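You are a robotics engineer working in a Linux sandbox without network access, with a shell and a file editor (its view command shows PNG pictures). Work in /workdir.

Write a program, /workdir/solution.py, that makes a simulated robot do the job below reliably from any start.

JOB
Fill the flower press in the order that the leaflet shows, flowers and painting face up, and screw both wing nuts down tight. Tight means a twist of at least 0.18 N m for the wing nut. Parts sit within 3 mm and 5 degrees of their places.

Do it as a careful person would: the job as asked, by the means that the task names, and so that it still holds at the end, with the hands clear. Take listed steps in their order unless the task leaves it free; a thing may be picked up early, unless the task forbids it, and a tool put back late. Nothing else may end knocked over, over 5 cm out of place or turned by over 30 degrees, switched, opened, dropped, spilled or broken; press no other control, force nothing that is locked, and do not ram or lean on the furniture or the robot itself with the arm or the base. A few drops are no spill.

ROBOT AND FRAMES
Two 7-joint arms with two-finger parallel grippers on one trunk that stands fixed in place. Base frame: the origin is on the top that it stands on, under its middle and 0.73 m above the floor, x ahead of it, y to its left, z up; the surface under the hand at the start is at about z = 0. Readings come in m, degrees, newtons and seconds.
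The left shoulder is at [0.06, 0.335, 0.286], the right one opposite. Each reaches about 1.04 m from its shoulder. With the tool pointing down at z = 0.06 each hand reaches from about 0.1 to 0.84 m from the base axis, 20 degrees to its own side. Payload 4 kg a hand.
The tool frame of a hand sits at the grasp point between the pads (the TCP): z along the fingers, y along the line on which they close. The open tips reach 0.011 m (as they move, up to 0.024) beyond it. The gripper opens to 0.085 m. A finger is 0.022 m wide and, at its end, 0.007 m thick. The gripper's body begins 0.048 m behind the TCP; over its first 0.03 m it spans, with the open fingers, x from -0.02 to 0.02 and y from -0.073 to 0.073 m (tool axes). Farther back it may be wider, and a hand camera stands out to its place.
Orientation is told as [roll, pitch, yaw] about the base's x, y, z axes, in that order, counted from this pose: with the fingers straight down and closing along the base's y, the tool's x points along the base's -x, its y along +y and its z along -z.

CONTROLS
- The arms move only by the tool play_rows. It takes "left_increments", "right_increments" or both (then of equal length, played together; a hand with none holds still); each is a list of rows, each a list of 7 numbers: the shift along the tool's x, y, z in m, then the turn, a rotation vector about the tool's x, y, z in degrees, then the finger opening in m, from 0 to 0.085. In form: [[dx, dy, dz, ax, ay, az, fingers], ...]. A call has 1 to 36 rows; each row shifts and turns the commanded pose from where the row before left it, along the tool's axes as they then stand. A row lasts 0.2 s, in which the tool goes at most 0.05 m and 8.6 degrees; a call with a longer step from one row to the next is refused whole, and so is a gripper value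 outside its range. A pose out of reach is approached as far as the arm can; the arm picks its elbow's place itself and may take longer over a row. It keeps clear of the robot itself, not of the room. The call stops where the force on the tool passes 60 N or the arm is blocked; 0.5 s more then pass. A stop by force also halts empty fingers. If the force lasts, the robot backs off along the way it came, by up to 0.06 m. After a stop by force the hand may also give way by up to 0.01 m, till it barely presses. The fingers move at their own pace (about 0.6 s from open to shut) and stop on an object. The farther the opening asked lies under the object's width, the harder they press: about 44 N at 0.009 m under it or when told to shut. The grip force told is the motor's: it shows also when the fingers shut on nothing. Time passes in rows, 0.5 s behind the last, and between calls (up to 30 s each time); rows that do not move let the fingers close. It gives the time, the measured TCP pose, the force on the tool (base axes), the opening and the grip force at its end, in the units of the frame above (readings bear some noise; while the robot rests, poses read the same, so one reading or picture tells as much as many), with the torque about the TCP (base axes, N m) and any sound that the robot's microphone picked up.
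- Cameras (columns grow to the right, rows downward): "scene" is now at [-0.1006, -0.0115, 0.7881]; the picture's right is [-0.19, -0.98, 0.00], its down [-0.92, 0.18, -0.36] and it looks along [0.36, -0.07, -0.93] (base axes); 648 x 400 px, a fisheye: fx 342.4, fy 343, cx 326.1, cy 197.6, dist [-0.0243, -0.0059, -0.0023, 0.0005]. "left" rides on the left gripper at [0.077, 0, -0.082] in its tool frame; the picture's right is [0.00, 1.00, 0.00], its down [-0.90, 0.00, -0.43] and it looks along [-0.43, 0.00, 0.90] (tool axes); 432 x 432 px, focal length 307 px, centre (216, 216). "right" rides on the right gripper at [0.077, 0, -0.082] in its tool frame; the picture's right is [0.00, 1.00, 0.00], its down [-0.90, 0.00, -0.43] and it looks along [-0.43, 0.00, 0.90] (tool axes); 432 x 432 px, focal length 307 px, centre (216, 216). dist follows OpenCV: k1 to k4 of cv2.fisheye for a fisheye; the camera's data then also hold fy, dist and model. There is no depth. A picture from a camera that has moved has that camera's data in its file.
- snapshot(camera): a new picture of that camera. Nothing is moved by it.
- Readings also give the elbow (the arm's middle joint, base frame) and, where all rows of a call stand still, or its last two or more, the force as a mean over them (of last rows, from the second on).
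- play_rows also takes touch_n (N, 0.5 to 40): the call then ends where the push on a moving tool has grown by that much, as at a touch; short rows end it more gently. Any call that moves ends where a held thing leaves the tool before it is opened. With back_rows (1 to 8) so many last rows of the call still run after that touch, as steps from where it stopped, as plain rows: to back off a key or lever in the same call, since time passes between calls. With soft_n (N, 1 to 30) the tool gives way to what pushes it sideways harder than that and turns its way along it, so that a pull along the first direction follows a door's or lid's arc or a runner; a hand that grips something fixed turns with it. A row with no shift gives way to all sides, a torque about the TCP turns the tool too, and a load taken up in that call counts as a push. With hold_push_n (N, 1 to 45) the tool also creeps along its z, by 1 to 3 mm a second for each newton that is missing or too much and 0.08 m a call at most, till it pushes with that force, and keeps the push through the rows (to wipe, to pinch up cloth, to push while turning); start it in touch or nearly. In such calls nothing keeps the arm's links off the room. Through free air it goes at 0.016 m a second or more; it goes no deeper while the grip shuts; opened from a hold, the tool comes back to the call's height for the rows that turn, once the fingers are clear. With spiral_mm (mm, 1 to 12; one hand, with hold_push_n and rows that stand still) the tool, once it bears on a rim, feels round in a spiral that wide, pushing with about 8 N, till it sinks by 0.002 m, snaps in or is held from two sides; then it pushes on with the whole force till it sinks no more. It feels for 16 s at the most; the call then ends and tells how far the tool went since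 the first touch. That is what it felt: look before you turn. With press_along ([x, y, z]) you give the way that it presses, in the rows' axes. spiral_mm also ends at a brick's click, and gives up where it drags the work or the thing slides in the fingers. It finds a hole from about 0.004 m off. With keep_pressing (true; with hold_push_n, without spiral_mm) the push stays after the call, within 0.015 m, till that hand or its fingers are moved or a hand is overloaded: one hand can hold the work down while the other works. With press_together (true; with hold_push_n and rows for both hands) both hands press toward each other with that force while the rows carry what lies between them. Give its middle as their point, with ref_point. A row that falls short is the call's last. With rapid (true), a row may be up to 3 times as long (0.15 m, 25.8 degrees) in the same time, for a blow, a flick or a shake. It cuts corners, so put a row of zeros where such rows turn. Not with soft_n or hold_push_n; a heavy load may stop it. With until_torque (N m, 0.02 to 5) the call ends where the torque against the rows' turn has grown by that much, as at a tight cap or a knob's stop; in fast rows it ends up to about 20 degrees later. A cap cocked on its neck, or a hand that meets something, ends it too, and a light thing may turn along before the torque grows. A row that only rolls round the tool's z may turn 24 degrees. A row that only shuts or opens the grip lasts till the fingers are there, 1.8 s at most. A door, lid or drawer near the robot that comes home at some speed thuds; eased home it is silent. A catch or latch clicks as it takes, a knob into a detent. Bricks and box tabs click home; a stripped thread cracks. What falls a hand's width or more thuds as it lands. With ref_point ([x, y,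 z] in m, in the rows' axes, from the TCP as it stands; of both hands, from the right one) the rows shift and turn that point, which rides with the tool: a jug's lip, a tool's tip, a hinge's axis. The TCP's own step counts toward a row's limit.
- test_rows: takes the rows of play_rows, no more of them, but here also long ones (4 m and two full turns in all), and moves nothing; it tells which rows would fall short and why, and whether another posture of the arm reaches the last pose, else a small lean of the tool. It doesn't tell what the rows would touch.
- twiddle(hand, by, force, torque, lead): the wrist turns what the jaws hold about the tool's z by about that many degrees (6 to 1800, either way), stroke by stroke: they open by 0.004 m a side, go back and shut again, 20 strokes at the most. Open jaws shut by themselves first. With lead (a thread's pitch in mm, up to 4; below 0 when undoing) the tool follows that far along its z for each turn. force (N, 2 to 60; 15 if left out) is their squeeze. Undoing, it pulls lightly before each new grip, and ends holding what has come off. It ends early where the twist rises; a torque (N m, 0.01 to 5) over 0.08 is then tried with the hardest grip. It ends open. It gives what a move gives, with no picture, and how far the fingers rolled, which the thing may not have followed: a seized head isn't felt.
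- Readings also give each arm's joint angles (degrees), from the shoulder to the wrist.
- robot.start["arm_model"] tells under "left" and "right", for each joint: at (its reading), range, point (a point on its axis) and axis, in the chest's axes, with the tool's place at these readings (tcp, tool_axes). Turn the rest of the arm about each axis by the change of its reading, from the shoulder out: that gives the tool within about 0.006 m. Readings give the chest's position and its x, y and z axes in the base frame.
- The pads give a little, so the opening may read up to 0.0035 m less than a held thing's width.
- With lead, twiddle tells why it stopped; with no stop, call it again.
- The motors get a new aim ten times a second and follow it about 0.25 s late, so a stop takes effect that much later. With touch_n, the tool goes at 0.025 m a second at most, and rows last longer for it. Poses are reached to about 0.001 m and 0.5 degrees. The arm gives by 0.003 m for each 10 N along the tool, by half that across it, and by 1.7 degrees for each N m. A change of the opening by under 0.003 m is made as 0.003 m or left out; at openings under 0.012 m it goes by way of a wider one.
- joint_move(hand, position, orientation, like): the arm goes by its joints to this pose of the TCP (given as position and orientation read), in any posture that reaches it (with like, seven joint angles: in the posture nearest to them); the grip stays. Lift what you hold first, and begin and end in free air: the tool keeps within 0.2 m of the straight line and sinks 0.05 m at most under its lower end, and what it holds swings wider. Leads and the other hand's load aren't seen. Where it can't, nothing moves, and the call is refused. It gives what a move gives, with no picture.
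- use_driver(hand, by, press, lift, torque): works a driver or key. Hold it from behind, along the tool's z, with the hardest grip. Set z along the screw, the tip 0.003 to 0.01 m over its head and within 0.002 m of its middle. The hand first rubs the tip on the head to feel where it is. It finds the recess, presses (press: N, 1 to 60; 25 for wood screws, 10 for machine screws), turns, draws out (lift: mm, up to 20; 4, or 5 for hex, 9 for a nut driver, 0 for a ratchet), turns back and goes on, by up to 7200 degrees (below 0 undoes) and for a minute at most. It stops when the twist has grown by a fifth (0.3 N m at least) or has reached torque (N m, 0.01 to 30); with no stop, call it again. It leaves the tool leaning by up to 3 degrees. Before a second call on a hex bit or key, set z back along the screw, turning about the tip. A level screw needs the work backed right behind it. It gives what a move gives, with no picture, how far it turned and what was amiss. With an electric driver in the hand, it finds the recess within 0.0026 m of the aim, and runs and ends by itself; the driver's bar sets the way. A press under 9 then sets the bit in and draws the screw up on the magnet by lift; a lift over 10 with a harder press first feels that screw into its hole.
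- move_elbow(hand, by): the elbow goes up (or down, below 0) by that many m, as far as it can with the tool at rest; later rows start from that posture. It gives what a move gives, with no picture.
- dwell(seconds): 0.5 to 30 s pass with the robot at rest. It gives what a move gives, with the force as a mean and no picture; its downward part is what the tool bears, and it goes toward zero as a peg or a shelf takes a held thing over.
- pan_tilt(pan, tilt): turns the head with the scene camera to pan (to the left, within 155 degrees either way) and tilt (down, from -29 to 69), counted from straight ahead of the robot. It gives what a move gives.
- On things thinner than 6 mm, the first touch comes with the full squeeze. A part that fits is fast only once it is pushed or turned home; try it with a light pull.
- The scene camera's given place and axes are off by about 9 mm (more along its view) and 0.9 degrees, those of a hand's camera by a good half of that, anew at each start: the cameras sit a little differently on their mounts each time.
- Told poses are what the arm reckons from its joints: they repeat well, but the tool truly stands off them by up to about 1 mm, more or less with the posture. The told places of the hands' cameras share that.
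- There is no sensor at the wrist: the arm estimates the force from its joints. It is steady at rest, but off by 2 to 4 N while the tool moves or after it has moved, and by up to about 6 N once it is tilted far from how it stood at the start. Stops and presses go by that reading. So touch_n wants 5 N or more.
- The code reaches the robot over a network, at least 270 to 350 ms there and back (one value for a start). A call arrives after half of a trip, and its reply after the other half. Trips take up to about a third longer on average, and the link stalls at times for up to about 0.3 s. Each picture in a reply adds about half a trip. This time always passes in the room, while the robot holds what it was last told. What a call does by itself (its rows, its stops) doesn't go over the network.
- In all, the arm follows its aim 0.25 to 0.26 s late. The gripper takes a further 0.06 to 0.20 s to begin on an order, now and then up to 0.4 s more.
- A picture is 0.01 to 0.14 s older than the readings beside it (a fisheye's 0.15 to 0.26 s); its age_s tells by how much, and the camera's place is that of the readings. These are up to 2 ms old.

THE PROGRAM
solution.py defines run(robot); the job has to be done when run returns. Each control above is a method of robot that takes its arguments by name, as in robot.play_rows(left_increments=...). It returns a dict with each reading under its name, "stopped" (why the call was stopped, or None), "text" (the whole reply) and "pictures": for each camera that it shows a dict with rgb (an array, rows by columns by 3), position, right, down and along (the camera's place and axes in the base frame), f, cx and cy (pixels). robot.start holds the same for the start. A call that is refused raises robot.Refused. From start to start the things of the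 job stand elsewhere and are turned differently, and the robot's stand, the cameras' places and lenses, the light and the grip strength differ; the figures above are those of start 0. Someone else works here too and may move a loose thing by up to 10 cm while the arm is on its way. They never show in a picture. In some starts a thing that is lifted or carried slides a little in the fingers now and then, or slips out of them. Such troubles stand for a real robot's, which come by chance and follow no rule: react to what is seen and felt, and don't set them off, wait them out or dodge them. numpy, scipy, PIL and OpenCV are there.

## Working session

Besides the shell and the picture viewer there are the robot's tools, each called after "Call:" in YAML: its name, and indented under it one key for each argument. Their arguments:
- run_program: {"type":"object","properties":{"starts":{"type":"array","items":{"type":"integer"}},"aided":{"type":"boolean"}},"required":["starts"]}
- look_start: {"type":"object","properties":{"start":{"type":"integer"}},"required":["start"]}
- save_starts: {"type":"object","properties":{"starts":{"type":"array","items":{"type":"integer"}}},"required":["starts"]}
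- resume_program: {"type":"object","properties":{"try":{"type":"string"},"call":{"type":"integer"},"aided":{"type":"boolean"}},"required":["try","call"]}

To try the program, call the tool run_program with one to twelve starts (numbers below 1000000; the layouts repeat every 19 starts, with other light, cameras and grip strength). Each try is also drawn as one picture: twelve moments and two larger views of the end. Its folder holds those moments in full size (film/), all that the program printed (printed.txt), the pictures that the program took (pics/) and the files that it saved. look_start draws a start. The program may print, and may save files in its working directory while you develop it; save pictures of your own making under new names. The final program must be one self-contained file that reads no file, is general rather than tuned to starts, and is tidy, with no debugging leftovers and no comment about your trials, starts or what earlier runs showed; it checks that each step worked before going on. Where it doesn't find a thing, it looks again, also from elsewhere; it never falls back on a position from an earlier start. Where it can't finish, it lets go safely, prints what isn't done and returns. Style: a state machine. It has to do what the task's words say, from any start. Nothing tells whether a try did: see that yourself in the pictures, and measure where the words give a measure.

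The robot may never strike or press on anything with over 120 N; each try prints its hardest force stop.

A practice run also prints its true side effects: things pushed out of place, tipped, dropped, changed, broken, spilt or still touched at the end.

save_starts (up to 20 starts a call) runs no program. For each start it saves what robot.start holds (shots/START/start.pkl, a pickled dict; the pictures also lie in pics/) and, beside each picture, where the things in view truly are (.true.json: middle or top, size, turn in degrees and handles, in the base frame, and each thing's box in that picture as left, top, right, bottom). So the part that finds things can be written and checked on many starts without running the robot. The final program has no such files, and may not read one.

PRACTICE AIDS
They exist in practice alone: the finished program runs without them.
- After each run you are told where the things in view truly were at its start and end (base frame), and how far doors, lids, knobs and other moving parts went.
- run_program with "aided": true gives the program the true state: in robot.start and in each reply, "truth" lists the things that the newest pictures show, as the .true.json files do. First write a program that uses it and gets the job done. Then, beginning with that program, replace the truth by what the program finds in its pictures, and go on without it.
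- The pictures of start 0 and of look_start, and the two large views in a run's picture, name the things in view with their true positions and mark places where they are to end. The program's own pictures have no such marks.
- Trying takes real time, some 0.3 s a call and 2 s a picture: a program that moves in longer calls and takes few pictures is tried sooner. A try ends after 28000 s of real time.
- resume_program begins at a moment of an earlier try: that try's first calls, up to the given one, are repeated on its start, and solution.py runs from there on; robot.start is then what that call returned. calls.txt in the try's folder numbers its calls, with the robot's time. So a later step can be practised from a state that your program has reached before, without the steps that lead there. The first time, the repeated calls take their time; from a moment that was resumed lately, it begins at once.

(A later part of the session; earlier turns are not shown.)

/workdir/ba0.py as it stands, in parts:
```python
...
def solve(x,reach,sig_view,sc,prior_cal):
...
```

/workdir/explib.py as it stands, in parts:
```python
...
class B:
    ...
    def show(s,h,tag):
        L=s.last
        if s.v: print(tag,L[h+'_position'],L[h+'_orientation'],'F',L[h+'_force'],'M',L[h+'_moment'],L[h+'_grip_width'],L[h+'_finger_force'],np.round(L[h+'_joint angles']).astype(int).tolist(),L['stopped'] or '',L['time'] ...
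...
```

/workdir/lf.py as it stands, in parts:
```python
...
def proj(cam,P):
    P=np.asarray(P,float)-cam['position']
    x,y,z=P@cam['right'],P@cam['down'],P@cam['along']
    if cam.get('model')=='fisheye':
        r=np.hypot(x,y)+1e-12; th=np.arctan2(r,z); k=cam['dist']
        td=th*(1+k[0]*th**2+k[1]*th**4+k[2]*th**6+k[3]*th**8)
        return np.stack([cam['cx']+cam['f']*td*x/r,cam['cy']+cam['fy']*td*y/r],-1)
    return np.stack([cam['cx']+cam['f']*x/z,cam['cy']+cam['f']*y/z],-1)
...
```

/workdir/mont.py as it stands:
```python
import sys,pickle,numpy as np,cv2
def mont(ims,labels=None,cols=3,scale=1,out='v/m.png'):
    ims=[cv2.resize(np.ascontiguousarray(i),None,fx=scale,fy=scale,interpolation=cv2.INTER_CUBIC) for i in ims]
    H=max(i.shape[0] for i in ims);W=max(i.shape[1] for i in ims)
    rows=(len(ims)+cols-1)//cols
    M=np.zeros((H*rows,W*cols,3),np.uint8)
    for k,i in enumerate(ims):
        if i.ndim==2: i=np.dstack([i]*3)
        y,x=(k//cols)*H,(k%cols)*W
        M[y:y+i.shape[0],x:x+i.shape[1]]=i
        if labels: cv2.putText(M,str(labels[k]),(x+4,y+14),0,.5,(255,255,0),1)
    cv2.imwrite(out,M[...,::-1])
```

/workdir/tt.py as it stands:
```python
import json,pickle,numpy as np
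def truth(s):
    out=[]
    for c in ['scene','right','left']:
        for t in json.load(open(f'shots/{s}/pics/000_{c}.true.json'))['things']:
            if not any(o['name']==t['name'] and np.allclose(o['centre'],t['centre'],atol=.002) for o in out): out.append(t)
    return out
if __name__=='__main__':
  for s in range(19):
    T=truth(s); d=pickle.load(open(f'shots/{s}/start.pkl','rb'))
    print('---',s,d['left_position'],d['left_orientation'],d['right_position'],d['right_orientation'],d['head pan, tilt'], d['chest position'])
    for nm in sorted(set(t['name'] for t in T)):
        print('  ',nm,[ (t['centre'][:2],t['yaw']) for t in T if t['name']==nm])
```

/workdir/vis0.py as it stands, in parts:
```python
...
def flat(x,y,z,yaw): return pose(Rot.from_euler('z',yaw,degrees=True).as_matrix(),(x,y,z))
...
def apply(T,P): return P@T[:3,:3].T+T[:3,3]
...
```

View /workdir/v/m.png

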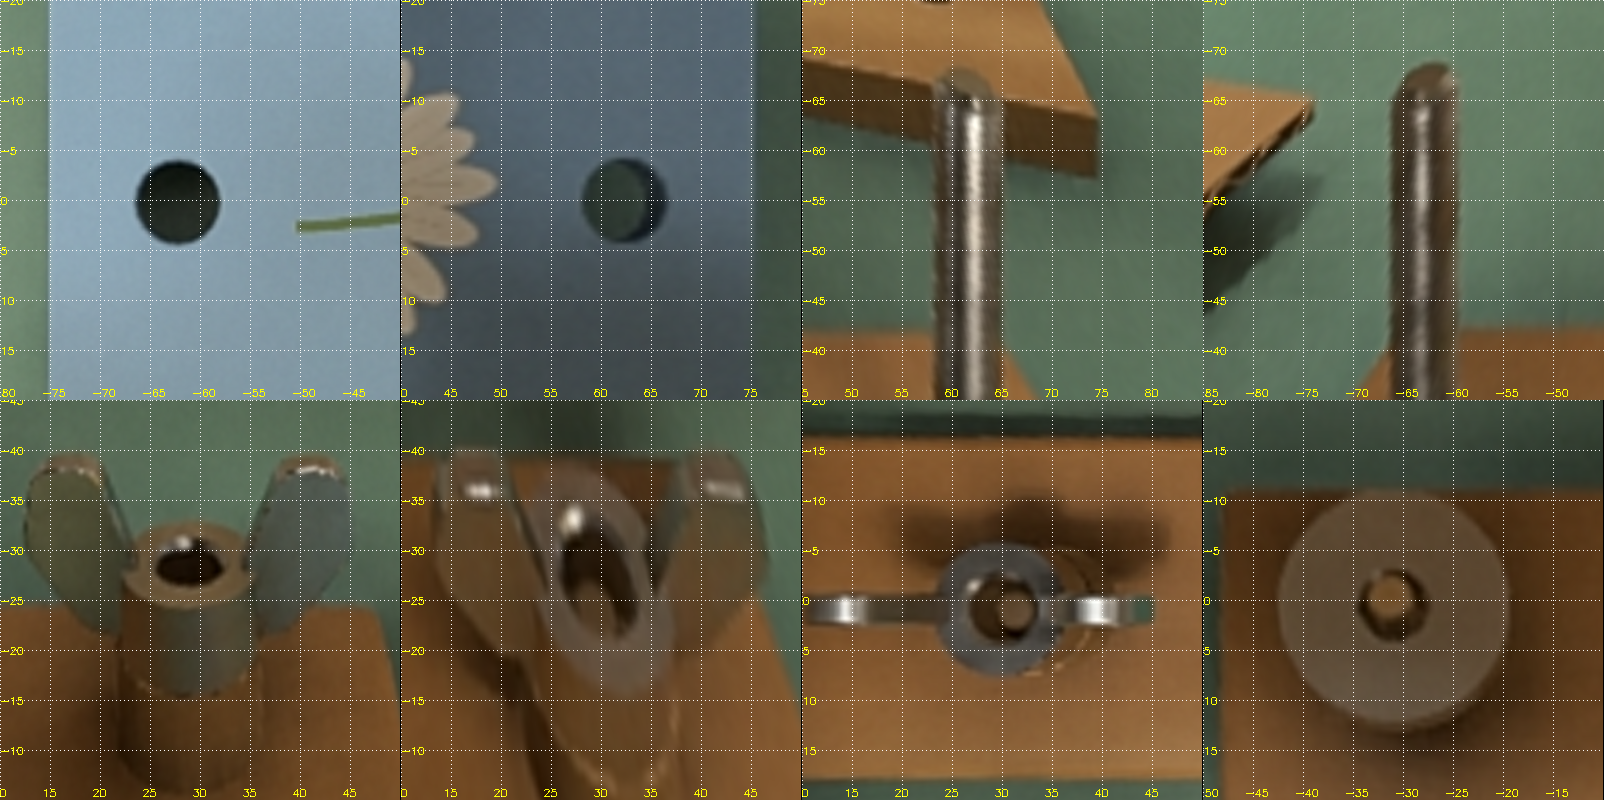

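```bash
cd /workdir; cat > col0.py <<'E'
import pickle,numpy as np,cv2
from tt import truth
from lf import proj
from vis0 import flat,apply
np.set_printoptions(precision=2,suppress=True,linewidth=200)
S={}
def feat(c): 
    c=np.log(c+4.); return np.stack([c[...,0]-c[...,1],c[...,2]-c[...,1],c[...,1]],-1)
tabs=[]
for s in range(19):
    d=pickle.load(open(f'shots/{s}/start.pkl','rb')); T=truth(s)
    for cn,cam in d['pictures'].items():
        im=cam['rgb'].astype(np.float32); F=feat(im)
        g=(F[...,0]<-.08)&(F[...,1]<0.05)&(im[...,1]>50)
        tab=np.median(F[g],0); tabs.append(tab)
        for t in T:
            n=t['name']
            if 'blotter' in n: P=[[x,y,0] for x in(-.068,-.06,.06,.068,-.045,-.03) for y in(-.017,.017)]
            elif 'pad' in n or 'base' in n: P=[[x,y,0] for x in(-.04,-.02,0,.02,.04) for y in(-.012,0,.012)]
            elif 'top' in n: P=[[x,y,0] for x in(-.07,-.06,.06,.07) for y in(-.017,.017)]
            elif 'peg' in n: P=[[x,y,0] for x in(-.005,0,.005) for y in(-.01,0,.01)]
            elif 'rest' in n: P=[[x,y,0] for x in(-.08,0,.08) for y in(-.03,0,.03)]
            else: continue
            z=.019 if ('blotter' in n or 'pad' in n) else .011
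            uv=proj(cam,apply(flat(*t['centre'][:2],z,t['yaw']),np.array(P)))
            if (uv<0).any() or (uv[:,0]>im.shape[1]-1).any() or (uv[:,1]>im.shape[0]-1).any(): continue
            if 'box' not in t: pass
            f=F[uv[:,1].round().astype(int),uv[:,0].round().astype(int)]
            S.setdefault(n,[]).append(np.median(f,0)-tab)
print('table',np.percentile(tabs,[0,10,50,90,100],axis=0).T)
for n,v in S.items():
    v=np.array(v); q=np.percentile(v,[10,25,50,75,90],axis=0).T; print('%-20s'%n,len(v),q[0],q[1],q[2])
E
python3 col0.py
```

```text
table [[-0.24 -0.2  -0.16 -0.13 -0.09]
 [-0.25 -0.23 -0.21 -0.15 -0.12]
 [ 4.55  4.63  4.75  4.88  4.95]]
flower press base    23 [0.47 0.47 0.48 0.48 0.49] [-0.32 -0.31 -0.28 -0.27 -0.26] [0.06 0.12 0.17 0.2  0.27]
daisy blotter        19 [0.03 0.03 0.04 0.05 0.24] [0.05 0.08 0.21 0.26 0.27] [-0.03  0.06  0.22  0.3   0.32]
corrugated pad       82 [0.5  0.51 0.52 0.52 0.53] [-0.31 -0.3  -0.3  -0.29 -0.28] [-0.13 -0.09 -0.04 -0.01  0.02]
fern blotter         19 [0.27 0.31 0.47 0.5  0.53] [0.   0.04 0.1  0.15 0.17] [-0.17 -0.04  0.1   0.23  0.29]
pansy blotter        20 [0.11 0.22 0.3  0.31 0.33] [-0.41 -0.39 -0.32 -0.16 -0.09] [-0.13  0.09  0.33  0.49  0.53]
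poppy blotter        19 [0.05 0.06 0.06 0.13 0.27] [-0.19 -0.18 -0.18 -0.12  0.03] [-0.25 -0.05  0.37  0.44  0.46]
painted top board    34 [0.31 0.45 0.47 0.47 0.49] [-0.32 -0.3  -0.28 -0.27 -0.17] [-0.07 -0.    0.14  0.18  0.21]
peg block            54 [0.46 0.49 0.52 0.54 0.56] [-0.39 -0.36 -0.33 -0.29 -0.22] [-0.22 -0.18 -0.11 -0.02  0.06]
drying rest          6 [0.48 0.52 0.53 0.54 0.57] [-0.33 -0.31 -0.24 -0.15 -0.13] [-0.65 -0.58 -0.55 -0.54 -0.53]
```

```bash
cd /workdir; cat > src/a_head.py <<'E'
"""Fill the flower press in the leaflet's order and screw both wing nuts tight.

Parts are found by colour and size, then measured by fitting their outlines to the
hand cameras' pictures. Poses are 4x4 matrices in the base frame; lengths are in m.
A flat part's frame lies in the middle of its top face, x along it, z up.
"""
import itertools
from dataclasses import dataclass

import cv2
import numpy as np
from scipy.optimize import least_squares
from scipy.spatial.transform import Rotation


# ---------------------------------------------------------------- the kit

@dataclass(frozen=True)
class Kind:
    name: str
    size: tuple             # length, width, thickness
    tint: tuple             # log(red/green), log(blue/green), each less the table's
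    wooden: bool = False    # rounded edges, measured by their silhouette
    painted: bool = False   # has a face that must be up, and a head end


WOOD = (0.50, -0.30)
BLOTTER = (0.150, 0.050, 0.003)
DAISY = Kind("daisy blotter", BLOTTER, (0.04, 0.25), painted=True)
FERN = Kind("fern blotter", BLOTTER, (0.50, 0.13), painted=True)
PANSY = Kind("pansy blotter", BLOTTER, (0.31, -0.38), painted=True)
POPPY = Kind("poppy blotter", BLOTTER, (0.06, -0.18), painted=True)
PAD = Kind("corrugated pad", (0.150, 0.050, 0.004), WOOD)
TOP = Kind("top board", (0.164, 0.056, 0.011), WOOD, wooden=True, painted=True)
BASE = Kind("press base", (0.164, 0.056, 0.011), WOOD, wooden=True)
BLOCK = Kind("peg block", (0.104, 0.040, 0.012), WOOD, wooden=True)
BLOTTERS = (DAISY, FERN, PANSY, POPPY)

REST_HEIGHT = 0.016         # the sheets lie this high on their drying rests
EDGE_ROUNDING = 0.001
HOLE_X, HOLE_RADIUS = 0.062, 0.0042
BOLT_RADIUS, BOLT_CHAMFER, BOLT_LENGTH = 0.0032, 0.001, 0.056
PEG_X, PEG_HEIGHT = 0.030, 0.009


# ---------------------------------------------------------------- poses

UP = np.array([0.0, 0.0, 1.0])


def pose(rotation=np.eye(3), position=(0, 0, 0)):
    matrix = np.eye(4)
    matrix[:3, :3], matrix[:3, 3] = rotation, position
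    return matrix


def shift(x=0.0, y=0.0, z=0.0):
    return pose(position=(x, y, z))


def turn(yaw=0.0, pitch=0.0, roll=0.0):
    return pose(Rotation.from_euler("xyz", [roll, pitch, yaw], degrees=True).as_matrix())


def nudged(frame, step):
    """The frame after a small shift and rotation vector (radians) in its own axes."""
    return frame @ pose(cv2.Rodrigues(np.array(step[3:6], float))[0], step[:3])


def step_between(start, end):
    relative = inverse(start) @ end
    return np.r_[relative[:3, 3], Rotation.from_matrix(relative[:3, :3]).as_rotvec()]


def inverse(frame):
    return pose(frame[:3, :3].T, -frame[:3, :3].T @ frame[:3, 3])


def apply(frame, points):
    return np.asarray(points, float) @ frame[:3, :3].T + frame[:3, 3]


def unit(vectors):
    return vectors / (np.linalg.norm(vectors, axis=-1, keepdims=True) + 1e-12)


def heading(frame):
    return np.degrees(np.arctan2(frame[1, 0], frame[0, 0]))


def slope(frame):
    return np.degrees(np.arccos(min(1.0, abs(frame[2, 2]))))


def levelled(frame):
    return shift(*frame[:3, 3]) @ turn(heading(frame))


def apart(first, second):
    """Level distance between two frames."""
    return np.linalg.norm(first[:2, 3] - second[:2, 3])


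def grid(xs, ys, z=0.0):
    x, y = np.meshgrid(xs, ys)
    return np.dstack([x, y, np.full_like(x, z, dtype=float)])


@dataclass
class Box:
    frame: np.ndarray
    low: tuple
    high: tuple

    def corners(self):
        return apply(self.frame, list(itertools.product(*zip(self.low, self.high))))

    def hides(self, points, eye):
        to_box = inverse(self.frame)
        start = apply(to_box, points)
        way = apply(to_box, eye) - start + 1e-12
        first, second = (self.low - start) / way, (self.high - start) / way
        enter, leave = np.minimum(first, second).max(-1), np.maximum(first, second).min(-1)
        return (enter < leave) & (leave > 0) & (enter < 1)


def slab(frame, size, margin=0.0):
    """The box that a flat part fills, with a margin round its sides."""
    x, y = size[0] / 2 + margin, size[1] / 2 + margin
    return Box(frame, (-x, -y, -size[2]), (x, y, 0.0))


# ---------------------------------------------------------------- the gripper

TOOL_DOWN = pose(np.diag([-1.0, 1.0, -1.0]))
CAMERA_IN_TOOL = pose(Rotation.from_euler("ZXY", [90, -25.48, 0], degrees=True).as_matrix(),
                      (0.077, 0.0, -0.0815))
FINGER_HALF_WIDTH = 0.011
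WIDE_OPEN = 0.085


def tip_reach(opening):
    """How far the fingertips stand beyond the TCP."""
    return np.interp(opening, [0.0, 0.015, 0.03, 0.04, 0.05, 0.06, 0.072, 0.085],
                     [0.0239, 0.0242, 0.0235, 0.0225, 0.0211, 0.0188, 0.0155, 0.0109])


def finger_boxes(tool, opening):
    """Generous boxes round the pads, the finger links and the gripper's body."""
    tip, inner = tip_reach(opening), opening / 2
    boxes = [Box(tool, (-0.022, -0.075, -0.09), (0.022, 0.075, -0.046))]
    for side in (tool, tool @ turn(180)):
        boxes += [Box(side, (-0.0125, inner - 0.0008, -0.05), (0.0125, inner + 0.010, tip + 0.001)),
                  Box(side, (-0.015, inner, -0.05), (0.015, inner + 0.019, tip - 0.014)),
                  Box(side, (-0.021, inner - 0.003, -0.06), (0.021, inner + 0.04, tip - 0.038))]
    return boxes

E
cat > src/b_vision.py <<'E'

# ---------------------------------------------------------------- pictures

def log_colour(rgb):
    logs = np.log(np.maximum(rgb, 0) + 4.0)
    green = logs[..., 1]
    return np.stack([logs[..., 0] - green, logs[..., 2] - green, green], -1)


class View:
    """A picture, the camera that took it and what is known to stand in its way."""

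    def __init__(self, picture, mount=np.zeros(7), opening=None, table=None):
        self.image = np.asarray(picture["rgb"], np.float32)
        axes = np.stack([picture["right"], picture["down"], picture["along"]], 1)
        self.told = pose(Rotation.from_matrix(axes).as_matrix(), picture["position"])
        self.told_focal = np.array([picture["f"], picture.get("fy", picture["f"])])
        self.centre = np.array([picture["cx"], picture["cy"]])
        self.fisheye = picture.get("dist")
        self.remount(mount)
        self.tool = self.told @ inverse(CAMERA_IN_TOOL)
        self.blinds = [] if opening is None else finger_boxes(self.tool, opening)
        self.table = self.table_colour() if table is None else table

    def remount(self, mount):
        """Corrects the told camera: shift, rotation vector and change of focal length."""
        self.camera = nudged(self.told, mount)
        self.eye = self.camera[:3, 3]
        self.focal = self.told_focal * (1 + mount[6])

    def table_colour(self):
        colours = log_colour(self.image[::3, ::3]).reshape(-1, 3)
        green = (colours[:, 0] < -0.06) & (colours[:, 1] < 0.05) & (colours[:, 2] > 4.0)
        return np.median(colours[green] if green.any() else colours, 0)

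    def project(self, points):
        local = (points - self.eye) @ self.camera[:3, :3]
        across, depth = local[..., :2], np.maximum(local[..., 2:], 1e-4)
        if self.fisheye is None:
            return self.centre + self.focal * across / depth
        angle = np.arctan2(np.linalg.norm(across, axis=-1, keepdims=True), depth)
        angle = angle * (1 + sum(k * angle ** (2 * i + 2) for i, k in enumerate(self.fisheye)))
        return self.centre + self.focal * angle * unit(across)

    def sample(self, pixels):
        flat = np.clip(pixels, -9, 9999).astype(np.float32).reshape(pixels.shape[0], -1, 2)
        colours = cv2.remap(self.image, flat, None, cv2.INTER_CUBIC, borderMode=cv2.BORDER_REPLICATE)
        return colours.reshape(*pixels.shape[:-1], 3)

    def colours(self, points):
        """Tint and log brightness at these points, against the table's."""
        return log_colour(self.sample(self.project(points))) - self.table

    def sees(self, points, blinds=(), border=3):
        pixels = self.project(points)
        limit = np.array(self.image.shape[1::-1]) - 1 - border
        seen = ((pixels > border) & (pixels < limit)).all(-1)
        for box in (*self.blinds, *blinds):
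            seen[seen] = ~box.hides(points[seen], self.eye)
        return seen


def likeness(colours, tint, spread=0.11):
    """1 where the colours have this tint, falling to 0 away from it."""
    off = (colours[..., :2] - tint) / [spread, 1.3 * spread]
    return 1 / (1 + (off ** 2).sum(-1) ** 3)


# ---------------------------------------------------------------- outlines

FACE_EDGE, WOOD_EDGE, METAL_EDGE = range(3)


@dataclass
class Outline:
    """Points on a part's edges, in its frame. The points of one edge share a label."""
    point: np.ndarray
    tangent: np.ndarray
    outward: np.ndarray
    style: np.ndarray
    label: np.ndarray

    @staticmethod
    def of(point, tangent, outward, style, label):
        spread = lambda value: np.broadcast_to(np.asarray(value, float), point.shape)
        return Outline(point, spread(tangent), spread(outward),
                       np.full(len(point), style), np.full(len(point), label, "U8"))

    @staticmethod
    def join(outlines):
        return Outline(*map(np.concatenate, zip(*(vars(each).values() for each in outlines))))

    def only(self, chosen):
        return Outline(*(values[chosen] for values in vars(self).values()))


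def line_edge(start, end, spacing, outward, style, label, eye=None, radius=0.0):
    """A straight edge; with a radius, the silhouette of a rod round it."""
    start, end = np.asarray(start, float), np.asarray(end, float)
    points = np.linspace(start, end, max(2, int(np.linalg.norm(end - start) / spacing) + 1))
    if radius:
        normal = unit(np.cross(end - start, eye - start))
        outward = normal * np.sign(normal @ outward)
        points = points + radius * outward
    return Outline.of(points, unit(end - start), outward, style, label)


def circle_edge(centre, radius, style, label, hole=False, angles=np.arange(0, 360, 15)):
    angles = np.radians(angles)
    radial = np.stack([np.cos(angles), np.sin(angles), 0 * angles], 1)
    return Outline.of(centre + radius * radial, np.cross(UP, radial), -radial if hole else radial,
                      style, label)


def slab_outline(kind, eye):
    """The rim of a sheet's face, or the silhouette of a board."""
    half, rounding = np.array([*kind.size[:2], 0]) / 2, EDGE_ROUNDING * kind.wooden
    edges = []
    for axis, sign in itertools.product((0, 1), (-1, 1)):
        outward, along = sign * np.eye(3)[axis], np.eye(3)[1 - axis]
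        middle = outward * (half[axis] - rounding) - UP * rounding
        if kind.wooden and eye @ outward > half[axis]:
            middle[2] = rounding - kind.size[2]
        reach = along * (half[1 - axis] - 0.004)
        edges.append(line_edge(middle - reach, middle + reach, 0.003, outward,
                               WOOD_EDGE if kind.wooden else FACE_EDGE,
                               ("end", "side")[axis] + "+-"[sign < 0], eye, rounding))
    return edges


def bolt_outline(x, bottom, eye):
    """The silhouette of the bolt at x on the base, from the height bottom up."""
    label, shoulder = "bolt" + "+-"[x < 0], BOLT_LENGTH - BOLT_CHAMFER
    away = np.array([x - eye[0], -eye[1], 0.0])
    edges = [line_edge((x, 0, bottom), (x, 0, shoulder - 0.0005), 0.0015, side * np.cross(UP, away),
                       METAL_EDGE, label, eye, BOLT_RADIUS) for side in (-1, 1)]
    angles = np.arange(-75, 76, 15)
    steep = np.linalg.norm(away) * np.cos(np.radians(angles)) < eye[2] - BOLT_LENGTH
    angles = angles + np.degrees(np.arctan2(away[1], away[0]))
    return edges + [
        circle_edge((x, 0, shoulder), BOLT_RADIUS, METAL_EDGE, label, angles=angles[steep]),
        circle_edge((x, 0, BOLT_LENGTH), BOLT_RADIUS - BOLT_CHAMFER, METAL_EDGE, label,
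                    angles=angles[~steep])]


def bolt_boxes(base):
    reach = BOLT_RADIUS + 0.0008
    return [Box(base, (x - reach, -reach, 0), (x + reach, reach, BOLT_LENGTH + 0.0008))
            for x in (-HOLE_X, HOLE_X)]


def part_model(kind, stack=0.0):
    """Gives the edges of a part that an eye (in the part's frame) can see.

    For the base, stack is the height of what already lies on it.
    """
    def model(eye):
        outline = Outline.join(slab_outline(kind, eye))
        if kind is BASE:
            blinds = bolt_boxes(np.eye(4))
            if stack:
                blinds.append(slab(shift(z=stack), (*PAD.size[:2], stack), 0.0015))
            outline = outline.only(~np.any([box.hides(outline.point, eye) for box in blinds], 0))
            return Outline.join([outline, *bolt_outline(-HOLE_X, stack + 0.004, eye),
                                 *bolt_outline(HOLE_X, stack + 0.004, eye)])
        if kind is BLOCK:
            pegs = [Box(shift(x), (-0.018, -0.018, 0.006), (0.018, 0.018, 0.028))
                    for x in (-PEG_X, PEG_X)]
            return outline.only(~np.any([box.hides(outline.point, eye) for box in pegs], 0))
        return Outline.join([outline] + [
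            circle_edge((x, 0, 0), HOLE_RADIUS, FACE_EDGE, "hole" + "+-"[x < 0], hole=True)
            for x in (-HOLE_X, HOLE_X)])
    return model


# ---------------------------------------------------------------- fitting outlines

@dataclass
class Match:
    """Where the points of an outline were found in a view."""
    view: View
    outline: Outline
    pixel: np.ndarray
    normal: np.ndarray
    found: np.ndarray

    def misses(self, frame):
        """Pixels between each projected point and the edge found for it."""
        projected = self.view.project(apply(frame, self.outline.point))
        return ((projected - self.pixel) * self.normal).sum(1)


def match_edges(view, model, frame, reach, blinds=()):
    """Searches across each visible edge point, reach pixels to either side."""
    outline = model(apply(inverse(frame), view.eye))
    outline = outline.only(view.sees(apply(frame, outline.point), blinds, border=4))
    if not len(outline.point):
        return None
    pixel = view.project(apply(frame, outline.point))
    along = unit(view.project(apply(frame, outline.point + 1e-4 * outline.tangent)) - pixel)
    normal = along[:, ::-1] * [1, -1]
    outward = view.project(apply(frame, outline.point + 1e-4 * outline.outward)) - pixel
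    normal *= np.sign((outward * normal).sum(1, keepdims=True))

    offsets = np.arange(-reach - 1, reach + 1.01, 0.5)
    profile = view.sample(pixel[:, None, None] + offsets[:, None, None] * normal[:, None, None]
                          + np.array([[-0.8], [0.0], [0.8]]) * along[:, None, None]).mean(2)
    change = np.linalg.norm(profile[:, 2:] - profile[:, :-2], axis=2)
    redness = 250 * (profile[..., 0] - profile[..., 1]) / (profile[..., 0] + profile[..., 1] + 30)
    wooden = outline.style == WOOD_EDGE
    change[wooden] = (redness[:, :-2] - redness[:, 2:])[wooden]

    middle = change[:, 1:-1]
    peaks = ((middle >= change[:, :-2]) & (middle > change[:, 2:])
             & (middle > np.maximum(4.0, 0.4 * middle.max(1, keepdims=True))))
    best = (peaks * middle * np.exp(-0.5 * (offsets[2:-2] / reach) ** 2)).argmax(1)
    if reach < 4:
        # Of edges close together, a face ends at the innermost and metal at the outermost.
        best = np.where(outline.style == FACE_EDGE, peaks.argmax(1), best)
        best = np.where(outline.style == METAL_EDGE,
                        peaks.shape[1] - 1 - peaks[:, ::-1].argmax(1), best)
    before, at, after = (change[np.arange(len(best)), best + i] for i in range(3))
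    offset = offsets[best + 2] + np.clip(
        0.25 * (before - after) / np.minimum(before - 2 * at + after, -1e-6), -0.5, 0.5)
    return Match(view, outline, pixel + offset[:, None] * normal, normal, peaks.any(1))


@dataclass
class Fit:
    frame: np.ndarray
    matches: list

    def hits(self, match):
        return match.found & (abs(match.misses(self.frame)) < 0.9)

    def support(self, label=""):
        """How many points of these edges are in view, and the share of them that was found."""
        hits = [hit for match in self.matches
                for hit in self.hits(match)[np.char.startswith(match.outline.label, label)]]
        return len(hits), (np.mean(hits) if hits else 0.0)

    def shows(self, label, points=8, share=0.5):
        count, found = self.support(label)
        return count >= points and found >= share


def play(across, height, tilt, yaw):
    """How far a pose may be off its guess: m across and in height, degrees of tilt and yaw."""
    return np.r_[across, across, height, np.radians([tilt, tilt, yaw])]


def fit_outline(views, model, guess, slack, reaches=(9, 6, 3.5, 2.5, 2), blinds=(), start=None):
    """The pose near guess at which the model's edges lie on those of the pictures."""
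    frame, matches = guess if start is None else start, []
    for reach in reaches:
        matches = [match for view in views
                   if (match := match_edges(view, model, frame, reach, blinds))]
        if not matches:
            break
        found = np.concatenate([match.found for match in matches])
        misses = lambda at: np.concatenate([match.misses(at) for match in matches])[found]
        slopes = np.stack([misses(nudged(frame, 1e-5 * axis)) - misses(frame)
                           for axis in np.eye(6)], 1) / 1e-5
        scale = 0.25 * reach
        for _ in range(4):
            miss = misses(frame)
            weighted = slopes.T / (1 + (miss / scale) ** 2) / (2 * scale) ** 2
            pull = weighted @ miss + step_between(guess, frame) / slack ** 2
            frame = nudged(frame, -np.linalg.solve(weighted @ slopes + np.diag(slack ** -2.0), pull))
    return Fit(frame, matches)


# ---------------------------------------------------------------- finding parts

WORK_AREA = ((0.02, 0.62), (-0.82, 0.92))


def candidates(view, tints, size, height, blinds=(), count=6):
    """Level poses at which a patch of these tints and this size stands out, best first."""
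    cell = 0.0025
    points = grid(*(np.arange(*span, cell) for span in WORK_AREA), height)
    seen = view.sees(points, blinds)
    colours = view.colours(points)
    member = np.max([likeness(colours, tint) for tint in tints], 0) * seen
    if member.sum() * cell ** 2 < 0.3 * size[0] * size[1]:
        return []
    layers = np.dstack([member, member * np.exp(colours[..., 2]), seen]).astype(np.float32)
    rows, columns = np.nonzero(cv2.blur(member, (7, 7)) > 0.4)
    if not len(rows):
        return []
    middle = np.array([columns.min() + columns.max(), rows.min() + rows.max()]) / 2
    side = int(np.hypot(np.ptp(columns), np.ptp(rows))) + 30
    inner = tuple(2 * int(round(length / cell / 2 - 0.7)) + 1 for length in size[:2])
    outer = (inner[0] + 6, inner[1] + 6)
    found = []
    for yaw in range(0, 180, 5):
        axes = turn(yaw)[:2, :2]
        to_grid = np.c_[axes, middle - axes @ [side / 2, side / 2]]
        turned = cv2.warpAffine(layers, to_grid, (side, side),
                                flags=cv2.INTER_LINEAR | cv2.WARP_INVERSE_MAP)
        inside, whole = (cv2.boxFilter(turned, -1, window, normalize=False,
                                       borderType=cv2.BORDER_CONSTANT) for window in (inner, outer))
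        ring = whole - inside
        in_view = inside[..., 2] + 1e-3
        contrast = 1 - (ring[..., 1] / (ring[..., 2] + 1e-3)) / (inside[..., 1] / in_view + 1e-3)
        score = (inside[..., 0] / in_view * contrast * np.sqrt(np.abs(in_view) / np.prod(inner))
                 * (whole[..., 2] > 0.6 * np.prod(outer)))
        for row, column in np.argwhere((score > 0.25) & (score == cv2.dilate(score, np.ones((15, 15))))):
            x, y = points[0, 0, :2] + cell * (to_grid @ [column, row, 1])
            found.append((score[row, column], x, y, yaw))
    best = []
    for _, x, y, yaw in sorted(found, reverse=True):
        if all(np.hypot(x - other[0, 3], y - other[1, 3]) > 0.03 for other in best):
            best.append(shift(x, y, height) @ turn(yaw))
    return best[:count]


def face_share(view, frame, tint, xs, ys, blinds=()):
    """The share of a patch of the face that has this tint; nan where it is out of view."""
    points = apply(frame, grid(np.linspace(*xs, 24), np.linspace(*ys, 12)))
    seen = view.sees(points, blinds)
    return likeness(view.colours(points), tint, 0.15)[seen].mean() if seen.mean() > 0.4 else np.nan


def is_part(kind, fit, blinds=()):
    """Whether a fit shows this kind of part, by its edges and its colour."""
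    if not fit.matches:
        return False
    view, (length, width, _) = fit.matches[0].view, kind.size
    edges = (fit.shows("", 50, 0.6) and fit.shows("side", 25, 0.55) and fit.shows("end", 6))
    if kind is BASE:
        edges = edges and fit.shows("bolt", 10, 0.4)
    elif kind is BLOCK:
        edges = edges and all(fit.shows(label, 3) for label in ("end+", "end-"))
    else:
        edges = edges and (fit.shows("hole+") or fit.shows("hole-"))
    return edges and face_share(view, fit.frame, kind.tint, (-0.45 * length, 0.45 * length),
                                (-0.42 * width, 0.42 * width), blinds) > 0.45


def head_first(kind, view, frame):
    """The frame with x towards the flower's head or the painting's blue flower.

    None where the painting doesn't show.
    """
    xs, ys = ((-0.035, 0.035), (-0.0215, -0.0185)) if kind is TOP else ((0.040, 0.050), (-0.004, 0.004))
    ways = (frame, frame @ turn(180))
    painted = [1 - face_share(view, way, kind.tint, xs, ys) for way in ways]
    if not abs(painted[0] - painted[1]) > 0.12:
        return None
    return ways[int(np.argmax(painted))]


def lying_heights(kind):
    """Heights at which the face of a loose part is to be looked for."""
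    return [kind.size[2] + floor for floor in ((0.0,) if kind.wooden else (REST_HEIGHT, 0.0))]


def measure_part(view, kind, guess, blinds=()):
    """The fit of a loose part that lies near guess, or None."""
    for slack in (play(0.01, 0.004, 0.3, 5), play(0.015, 0.015, 10, 6)):
        fit = fit_outline([view], part_model(kind), guess, slack, blinds=blinds)
        if is_part(kind, fit, blinds) and fit.shows("", share=0.75):
            return fit
    return fit if is_part(kind, fit, blinds) else None


def spot_parts(view, kind, blinds=()):
    """Fits of all loose parts of this kind in the view."""
    fits = []
    for height in lying_heights(kind):
        for guess in candidates(view, [kind.tint], kind.size, height, blinds, count=8):
            if any(apart(guess, fit.frame) < 0.03 for fit in fits):
                continue
            fit = measure_part(view, kind, guess, blinds)
            if fit and all(apart(fit.frame, other.frame) > 0.03 for other in fits):
                fits.append(fit)
    return fits

E
cat > dv.py <<'E'
import numpy as np,cv2,pickle,glob
exec(open('/workdir/src/a_head.py').read()+open('/workdir/src/b_vision.py').read())
from mont import mont
np.set_printoptions(precision=3,suppress=True,linewidth=200)
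def draw(view,fits,k=2,boxes=False):
    im=cv2.resize(view.image,None,fx=k,fy=k,interpolation=cv2.INTER_CUBIC).clip(0,255).astype(np.uint8)
    if boxes:
        for b in view.blinds[1:]:
            c=b.corners(); 
            cv2.polylines(im,[cv2.convexHull(((view.project(c)+.5)*k).clip(-3000,3000).astype(np.int32))],True,(0,255,255),1)
    for f in fits:
        for m in f.matches:
            if m.view is not view: continue
            for p,h in zip(view.project(apply(f.frame,m.outline.point)),f.hits(m)):
                u,v=((p+.5)*k).astype(int); im[max(v-1,0):v+1,max(u-1,0):u+1]=(0,255,0) if h else (255,0,0)
    return im
def desc(f): return '%s yaw %.1f slope %.1f sup %.2f'%(np.round(f.frame[:3,3]*1e3,1),heading(f.frame),slope(f.frame),f.support()[1])
E
cat > t1.py <<'E'
from dv import *
from tt import truth
import time
names={BASE:'flower press base',TOP:'painted top board'}
for s in range(19):
    d=pickle.load(open(f'shots/{s}/start.pkl','rb')); T=truth(s); t0=time.time(); out=[]
    for h in('left','right'):
        v=View(d['pictures'][h],opening=.085)
        for k in (*BLOTTERS,PAD,TOP,BASE,BLOCK):
            got=spot_parts(v,k); tr=[t for t in T if t['name']==names.get(k,k.name)]
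            for f in got:
                e=min([np.hypot(*(f.frame[:2,3]-t['centre'][:2])) for t in tr]+[9])
                hf=head_first(k,v,f.frame) if k.painted else f.frame
                out.append('%s%s(%.0f,z%.0f,%.2f%s)'%('!!' if e>.015 else '',k.name[:5],e*1e3,f.frame[2,3]*1e3,f.support()[1],',nohead' if hf is None else (',%.0f'%heading(hf) if k.painted else '')))
            for t in tr:
                c=apply(shift(*t['centre'][:2],.015)@turn(t['yaw']),grid([-k.size[0]/2,k.size[0]/2],[-.025,.025]).reshape(-1,3))
                if v.sees(c).all() and not any(np.hypot(*(f.frame[:2,3]-t['centre'][:2]))<.015 for f in got): out.append('MISS '+k.name)
    print(s,'%.1fs'%(time.time()-t0),*out)
E
python3 t1.py
```

```text
0 7.1s !!corru(250,z43,0.84) top b(5,z17,0.90,92) !!press(127,z21,0.78) MISS peg block !!corru(229,z42,0.62) !!corru(350,z-17,0.71) !!top b(132,z26,0.83,nohead) top b(2,z16,0.95,93) press(3,z18,0.87)
1 6.7s !!corru(437,z-25,0.66) !!corru(232,z10,0.83) top b(7,z21,0.90,98) !!corru(343,z25,0.77) !!corru(251,z11,0.83) MISS peg block
2 7.1s daisy(7,z14,1.00,nohead) fern (6,z18,1.00,-14) poppy(6,z18,1.00,nohead) !!corru(326,z20,0.85) top b(5,z15,0.90,82) MISS peg block !!corru(146,z46,0.62) !!corru(383,z-6,0.79) !!corru(314,z18,0.75) !!top b(178,z28,0.86,nohead) top b(8,z20,0.93,81) press(7,z25,0.87) !!press(175,z27,0.74)
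3 6.0s MISS peg block corru(11,z23,0.99) corru(13,z17,0.98) !!corru(296,z-13,0.75) top b(10,z21,0.94,-48) MISS peg block
4 6.1s corru(7,z24,1.00) corru(6,z23,0.96) corru(6,z20,0.88) !!corru(125,z37,0.66) top b(5,z21,0.89,170) !!press(191,z-4,0.69) press(9,z1,0.92) MISS peg block
5 7.5s pansy(4,z18,1.00,nohead) MISS peg block pansy(7,z14,1.00,22) !!pansy(52,z20,0.73,-158) corru(6,z10,1.00) corru(6,z10,0.99) !!corru(39,z16,0.72) !!corru(165,z40,0.76) top b(7,z9,0.95,-172) MISS peg block
6 7.5s top b(8,z25,0.86,139) MISS peg block !!corru(64,z12,0.69) !!corru(64,z-6,0.71) !!corru(62,z0,0.64) MISS peg block
7 4.2s MISS peg block
8 5.4s MISS peg block corru(1,z22,0.89) corru(1,z21,0.90) !!corru(247,z5,0.76) !!top b(222,z7,0.77,nohead) top b(2,z21,0.88,97) MISS peg block
9 5.4s !!corru(265,z29,0.63) !!corru(343,z-0,0.76) MISS peg block
10 5.8s corru(5,z24,1.00) !!corru(217,z27,0.61) top b(4,z21,0.93,22) !!press(163,z8,0.67) MISS peg block
11 7.4s top b(3,z17,0.98,-81) MISS peg block corru(1,z16,0.95) !!top b(170,z15,0.87,nohead) top b(5,z9,0.88,-82) press(5,z15,0.84)
12 4.9s MISS peg block corru(3,z13,1.00) corru(4,z13,1.00) corru(3,z13,1.00) top b(2,z7,0.95,163) !!press(181,z-14,0.99) !!press(199,z6,0.73)
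13 7.6s daisy(4,z18,1.00,nohead) fern (6,z20,1.00,nohead) pansy(3,z19,1.00,nohead) poppy(5,z19,1.00,nohead) !!top b(205,z17,0.82,nohead) press(2,z17,0.80) MISS peg block !!corru(339,z6,0.79) MISS peg block
14 7.6s top b(5,z19,0.98,-14) MISS peg block corru(9,z17,1.00) corru(10,z19,1.00) corru(10,z20,0.99) corru(10,z21,1.00) !!corru(260,z-4,0.79) !!press(218,z-2,0.89) !!press(288,z-6,0.80)
15 4.5s !!press(204,z-2,0.74) !!corru(274,z20,0.75) !!corru(419,z-8,0.66) top b(7,z24,0.86,-120)
16 6.7s MISS peg block !!corru(303,z18,0.74) !!corru(466,z-3,0.74) !!corru(272,z-14,0.63) top b(6,z22,0.94,104) MISS peg block
17 6.0s corru(4,z27,0.99) corru(4,z29,0.98) corru(4,z28,1.00) !!corru(241,z-0,0.76) !!top b(223,z-16,0.77,nohead) !!press(159,z6,0.85) MISS peg block
18 7.3s pansy(4,z17,1.00,nohead) !!corru(312,z39,0.83) !!corru(230,z33,0.88) top b(4,z11,0.96,84) MISS peg block !!corru(295,z22,0.73) !!press(140,z22,0.68) MISS peg block
```

```bash
cd /workdir; cat > t2.py <<'E'
from dv import *
x=pickle.load(open('cal0.pkl','rb')); cal=x[:7]
L={l[0]:l for l in pickle.load(open('runs/002_start0/log.pkl','rb'))}
def V(t,o=.085): return View(L[t][2]['pictures'][L[t][1]],cal,o)
ims=[]
for t,k,g in(('base_hi',BASE,shift(.294,-.053,.011)@turn(75)),('base_side',BASE,shift(.294,-.053,.011)@turn(75)),('base_lo',BASE,shift(.294,-.053,.011)@turn(75)),('peg_lo',BLOCK,shift(.368,.125,.012)@turn(107)),('peg_side',BLOCK,shift(.368,.125,.012)@turn(107)),('peg_lo2',BLOCK,shift(.368,.125,.012)@turn(107))):
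    v=V(t); f=fit_outline([v],part_model(k),g,play(.01,.004,.3,5)); print(t,desc(f),{str(l):round(float(np.median(f.matches[0].misses(f.frame)[f.matches[0].outline.label==l])),2) for l in np.unique(f.matches[0].outline.label)}); ims.append(draw(v,[f],1.2,True))
mont(ims,None,3)
E
python3 t2.py
```

```text
base_hi [292.9 -53.7  15.9] yaw 75.3 slope 0.2 sup 0.75 {'bolt+': 0.19, 'bolt-': 0.44, 'end+': 0.06, 'end-': -0.08, 'side+': -0.83, 'side-': -0.22}
base_side [292.9 -53.9  15.2] yaw 75.8 slope 0.2 sup 0.52 {'bolt+': 0.58, 'bolt-': 0.46, 'end+': 0.03, 'end-': -0.13, 'side+': -1.42, 'side-': -0.22}
base_lo [293.6 -53.4  16.5] yaw 75.1 slope 0.5 sup 0.79 {'bolt+': 0.05, 'bolt-': 0.34, 'end+': -0.08, 'end-': 0.31, 'side+': -0.09, 'side-': -0.22}
peg_lo [367.8 124.   10.1] yaw 107.1 slope 0.0 sup 1.00 {'end+': -0.54, 'end-': -0.68, 'side+': 0.03, 'side-': 0.11}
peg_side [368.2 123.8  10.8] yaw 107.0 slope 0.1 sup 0.92 {'end+': -0.02, 'end-': -0.36, 'side+': -0.0, 'side-': 0.94}
peg_lo2 [367.3 124.3  12.7] yaw 107.1 slope 0.0 sup 1.00 {'end+': 0.04, 'side+': -0.01, 'side-': 0.0}
```

View /workdir/v/m.png

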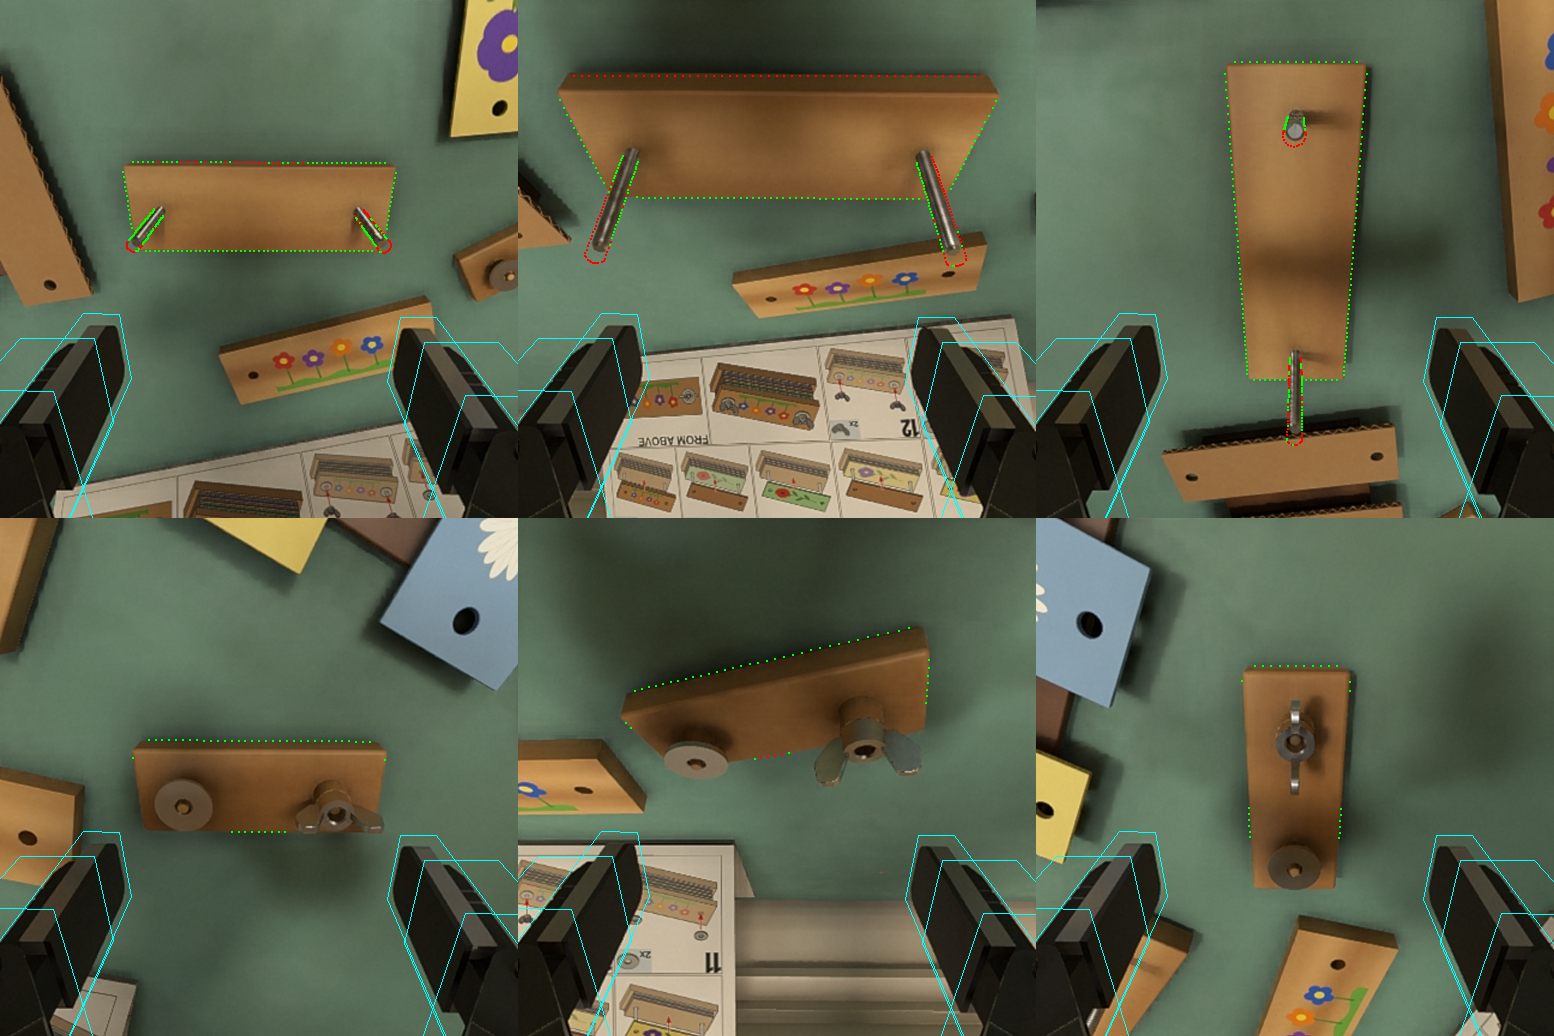

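```bash
cd /workdir; cat > t3.py <<'E'
import dv
from dv import *
x=pickle.load(open('cal0.pkl','rb')); cal=x[:7]
L={l[0]:l for l in pickle.load(open('runs/002_start0/log.pkl','rb'))}
def V(t,o=.085): return View(L[t][2]['pictures'][L[t][1]],cal,o)
def geofit(kind,views,g,p0,sg):
    x=np.r_[np.zeros(4),p0]; x0=x.copy()
    def setp(x):
        object.__setattr__(kind,'size',tuple(x[4:7])); dv.EDGE_ROUNDING=x[7]
        dv.BOLT_LENGTH=x[8]; dv.BOLT_RADIUS=x[9]; dv.HOLE_X=x[10]; dv.HOLE_RADIUS=x[11]
        return nudged(g,[x[0],x[1],x[2]+x[6],0,0,x[3]])
    sg=np.r_[.01,.01,.001,.1,sg]
    for reach in (9,6,4,3,2.5,2,2):
        F=setp(x); ms=[match_edges(v,part_model(kind),F,reach) for v in views]; ms=[m for m in ms if m]
        def f(x):
            F=setp(x); r=[]
            for m in ms:
                o=part_model(kind)(apply(inverse(F),m.view.eye))
                for lab in np.unique(m.outline.label):
                    a=(m.outline.label==lab)&m.found; b=o.label==lab
                    if not a.any(): continue
                    if not b.any(): r.append(np.zeros(a.sum())); continue
                    P=o.point[b]; j=np.linalg.norm(m.outline.point[a][:,None]-P[None],axis=2).argmin(1)
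                    Q=P[j]; T=o.tangent[b][j]; Q=Q+T*((m.outline.point[a]-Q)*T).sum(1,keepdims=True)
                    r.append(((m.view.project(apply(F,Q))-m.pixel[a])*m.normal[a]).sum(1))
            r=np.concatenate(r); sc=reach/5
            return np.r_[np.sign(r)*np.sqrt(np.log1p((r/sc)**2))*.5,(x-x0)/sg]
        x=least_squares(f,x,x_scale=sg,max_nfev=6,diff_step=None).x
    F=setp(x); print(kind.name,'xyz',x[:3]*1e3,'size',x[4:7]*1e3,'round,boltL,boltR,holeX,holeR',x[7:]*1e3)
    for v in views:
        m=match_edges(v,part_model(kind),F,2)
        if m: print('   ',{str(l):round(float(np.median(m.misses(F)[m.outline.label==l])),2) for l in np.unique(m.outline.label)})
geofit(BASE,[V(t) for t in('base_hi','base_side','base_lo','peg_hi')],shift(.2935,-.0535,-.0005)@turn(75.2),[.164,.056,.015,.001,.052,.0032,.062,.0042],[.003,.003,.005,.0005,.005,.0005,.001,1e-6])
geofit(TOP,[V(t) for t in('base_hi','base_side','base_lo','peg_hi','peg_lo','peg_lo2','peg_side')],shift(.425,-.031,-.0005)@turn(93),[.164,.056,.011,.001,.052,.0032,.062,.0042],[.003,.003,.005,.0005,1e-6,1e-6,.001,.001])
geofit(BLOCK,[V(t) for t in('peg_hi','peg_lo','peg_lo2','peg_side','bl_hi')],shift(.368,.125,-.0005)@turn(107),[.104,.04,.012,.001,.052,.0032,.062,.0042],[.003,.003,.005,.0005,1e-6,1e-6,1e-6,1e-6])
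E
python3 t3.py
```

```text
Traceback (most recent call last):
  File "/workdir/t3.py", line 33, in <module>
    geofit(BASE,[V(t) for t in('base_hi','base_side','base_lo','peg_hi')],shift(.2935,-.0535,-.0005)@turn(75.2),[.164,.056,.015,.001,.052,.0032,.062,.0042],[.003,.003,.005,.0005,.005,.0005,.001,1e-6])
    ~~~~~~^^^^^^^^^^^^^^^^^^^^^^^^^^^^^^^^^^^^^^^^^^^^^^^^^^^^^^^^^^^^^^^^^^^^^^^^^^^^^^^^^^^^^^^^^^^^^^^^^^^^^^^^^^^^^^^^^^^^^^^^^^^^^^^^^^^^^^^^^^^^^^^^^^^^^^^^^^^^^^^^^^^^^^^^^^^^^^^^^^^^^^^^^^^^^^
  File "/workdir/t3.py", line 14, in geofit
    F=setp(x); ms=[match_edges(v,part_model(kind),F,reach) for v in views]; ms=[m for m in ms if m]
                   ~~~~~~~~~~~^^^^^^^^^^^^^^^^^^^^^^^^^^^^
  File "<string>", line 352, in match_edges
  File "<string>", line 321, in model
  File "<string>", line 290, in bolt_outline
TypeError: string indices must be integers, not 'numpy.bool'
```

```bash
cd /workdir; sed -i 's/"+-"\[x < 0\]/sign_of(x)/; s/"+-"\[sign < 0\]/sign_of(sign)/' src/b_vision.py; python3 - <<'E'
s=open('/workdir/src/b_vision.py').read()
s=s.replace('''def line_edge(''','''def sign_of(number):
    return "-" if number < 0 else "+"


def line_edge(''',1)
open('/workdir/src/b_vision.py','w').write(s)
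E
python3 t3.py
```

```text
press base xyz [-0.448 -0.046  1.514] size [165.263  57.009  13.525] round,boltL,boltR,holeX,holeR [ 1.453 51.359  1.783 63.699  4.2  ]
    {'bolt+': -0.49, 'bolt-': 0.06, 'end+': 0.03, 'end-': -0.1, 'side+': -0.02, 'side-': 0.28}
    {'bolt+': 0.1, 'bolt-': 0.45, 'end+': 0.05, 'end-': -0.01, 'side+': -0.02, 'side-': -0.09}
    {'bolt+': -2.0, 'bolt-': -1.26, 'end+': -0.24, 'end-': 0.01, 'side+': 0.01, 'side-': -0.07}
    {'bolt+': -1.54, 'end+': 1.07, 'side+': 1.42, 'side-': -0.28}
top board xyz [-1.503  0.072 -0.031] size [163.913  56.395  10.212] round,boltL,boltR,holeX,holeR [-0.015 52.     3.2   62.     4.087]
    {'end+': -1.31, 'end-': -0.31, 'hole-': -0.23, 'side+': -0.36, 'side-': 0.15}
    {'end+': -0.98, 'end-': -0.07, 'hole+': -0.26, 'hole-': -0.26, 'side+': -0.37, 'side-': -0.08}
    {'end-': 0.09, 'side+': 0.44}
    {'end+': 0.26, 'hole+': -0.04, 'side+': 0.07, 'side-': -0.17}
    {'end+': -0.02, 'hole+': 0.09, 'side+': 0.07}
    {'end+': -0.01, 'hole+': 0.04, 'side+': -0.09, 'side-': -0.17}
    {'end+': 0.57, 'hole+': -0.1, 'side+': 0.84, 'side-': -1.1}
peg block xyz [-1.151  0.905  0.387] size [104.412  40.357  10.765] round,boltL,boltR,holeX,holeR [ 1.234 52.     3.2   62.     4.2  ]
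    {'end+': 0.12, 'end-': 0.05, 'side+': 0.12, 'side-': 0.45}
    {'end+': -0.51, 'end-': 0.51, 'side+': -0.05, 'side-': 0.09}
    {'end+': -0.91, 'side+': -0.18, 'side-': -0.31}
    {'end+': 0.24, 'end-': -0.63, 'side+': -0.07, 'side-': -0.17}
    {'end+': -0.1, 'end-': 0.09, 'side+': 0.26, 'side-': 0.11}
```

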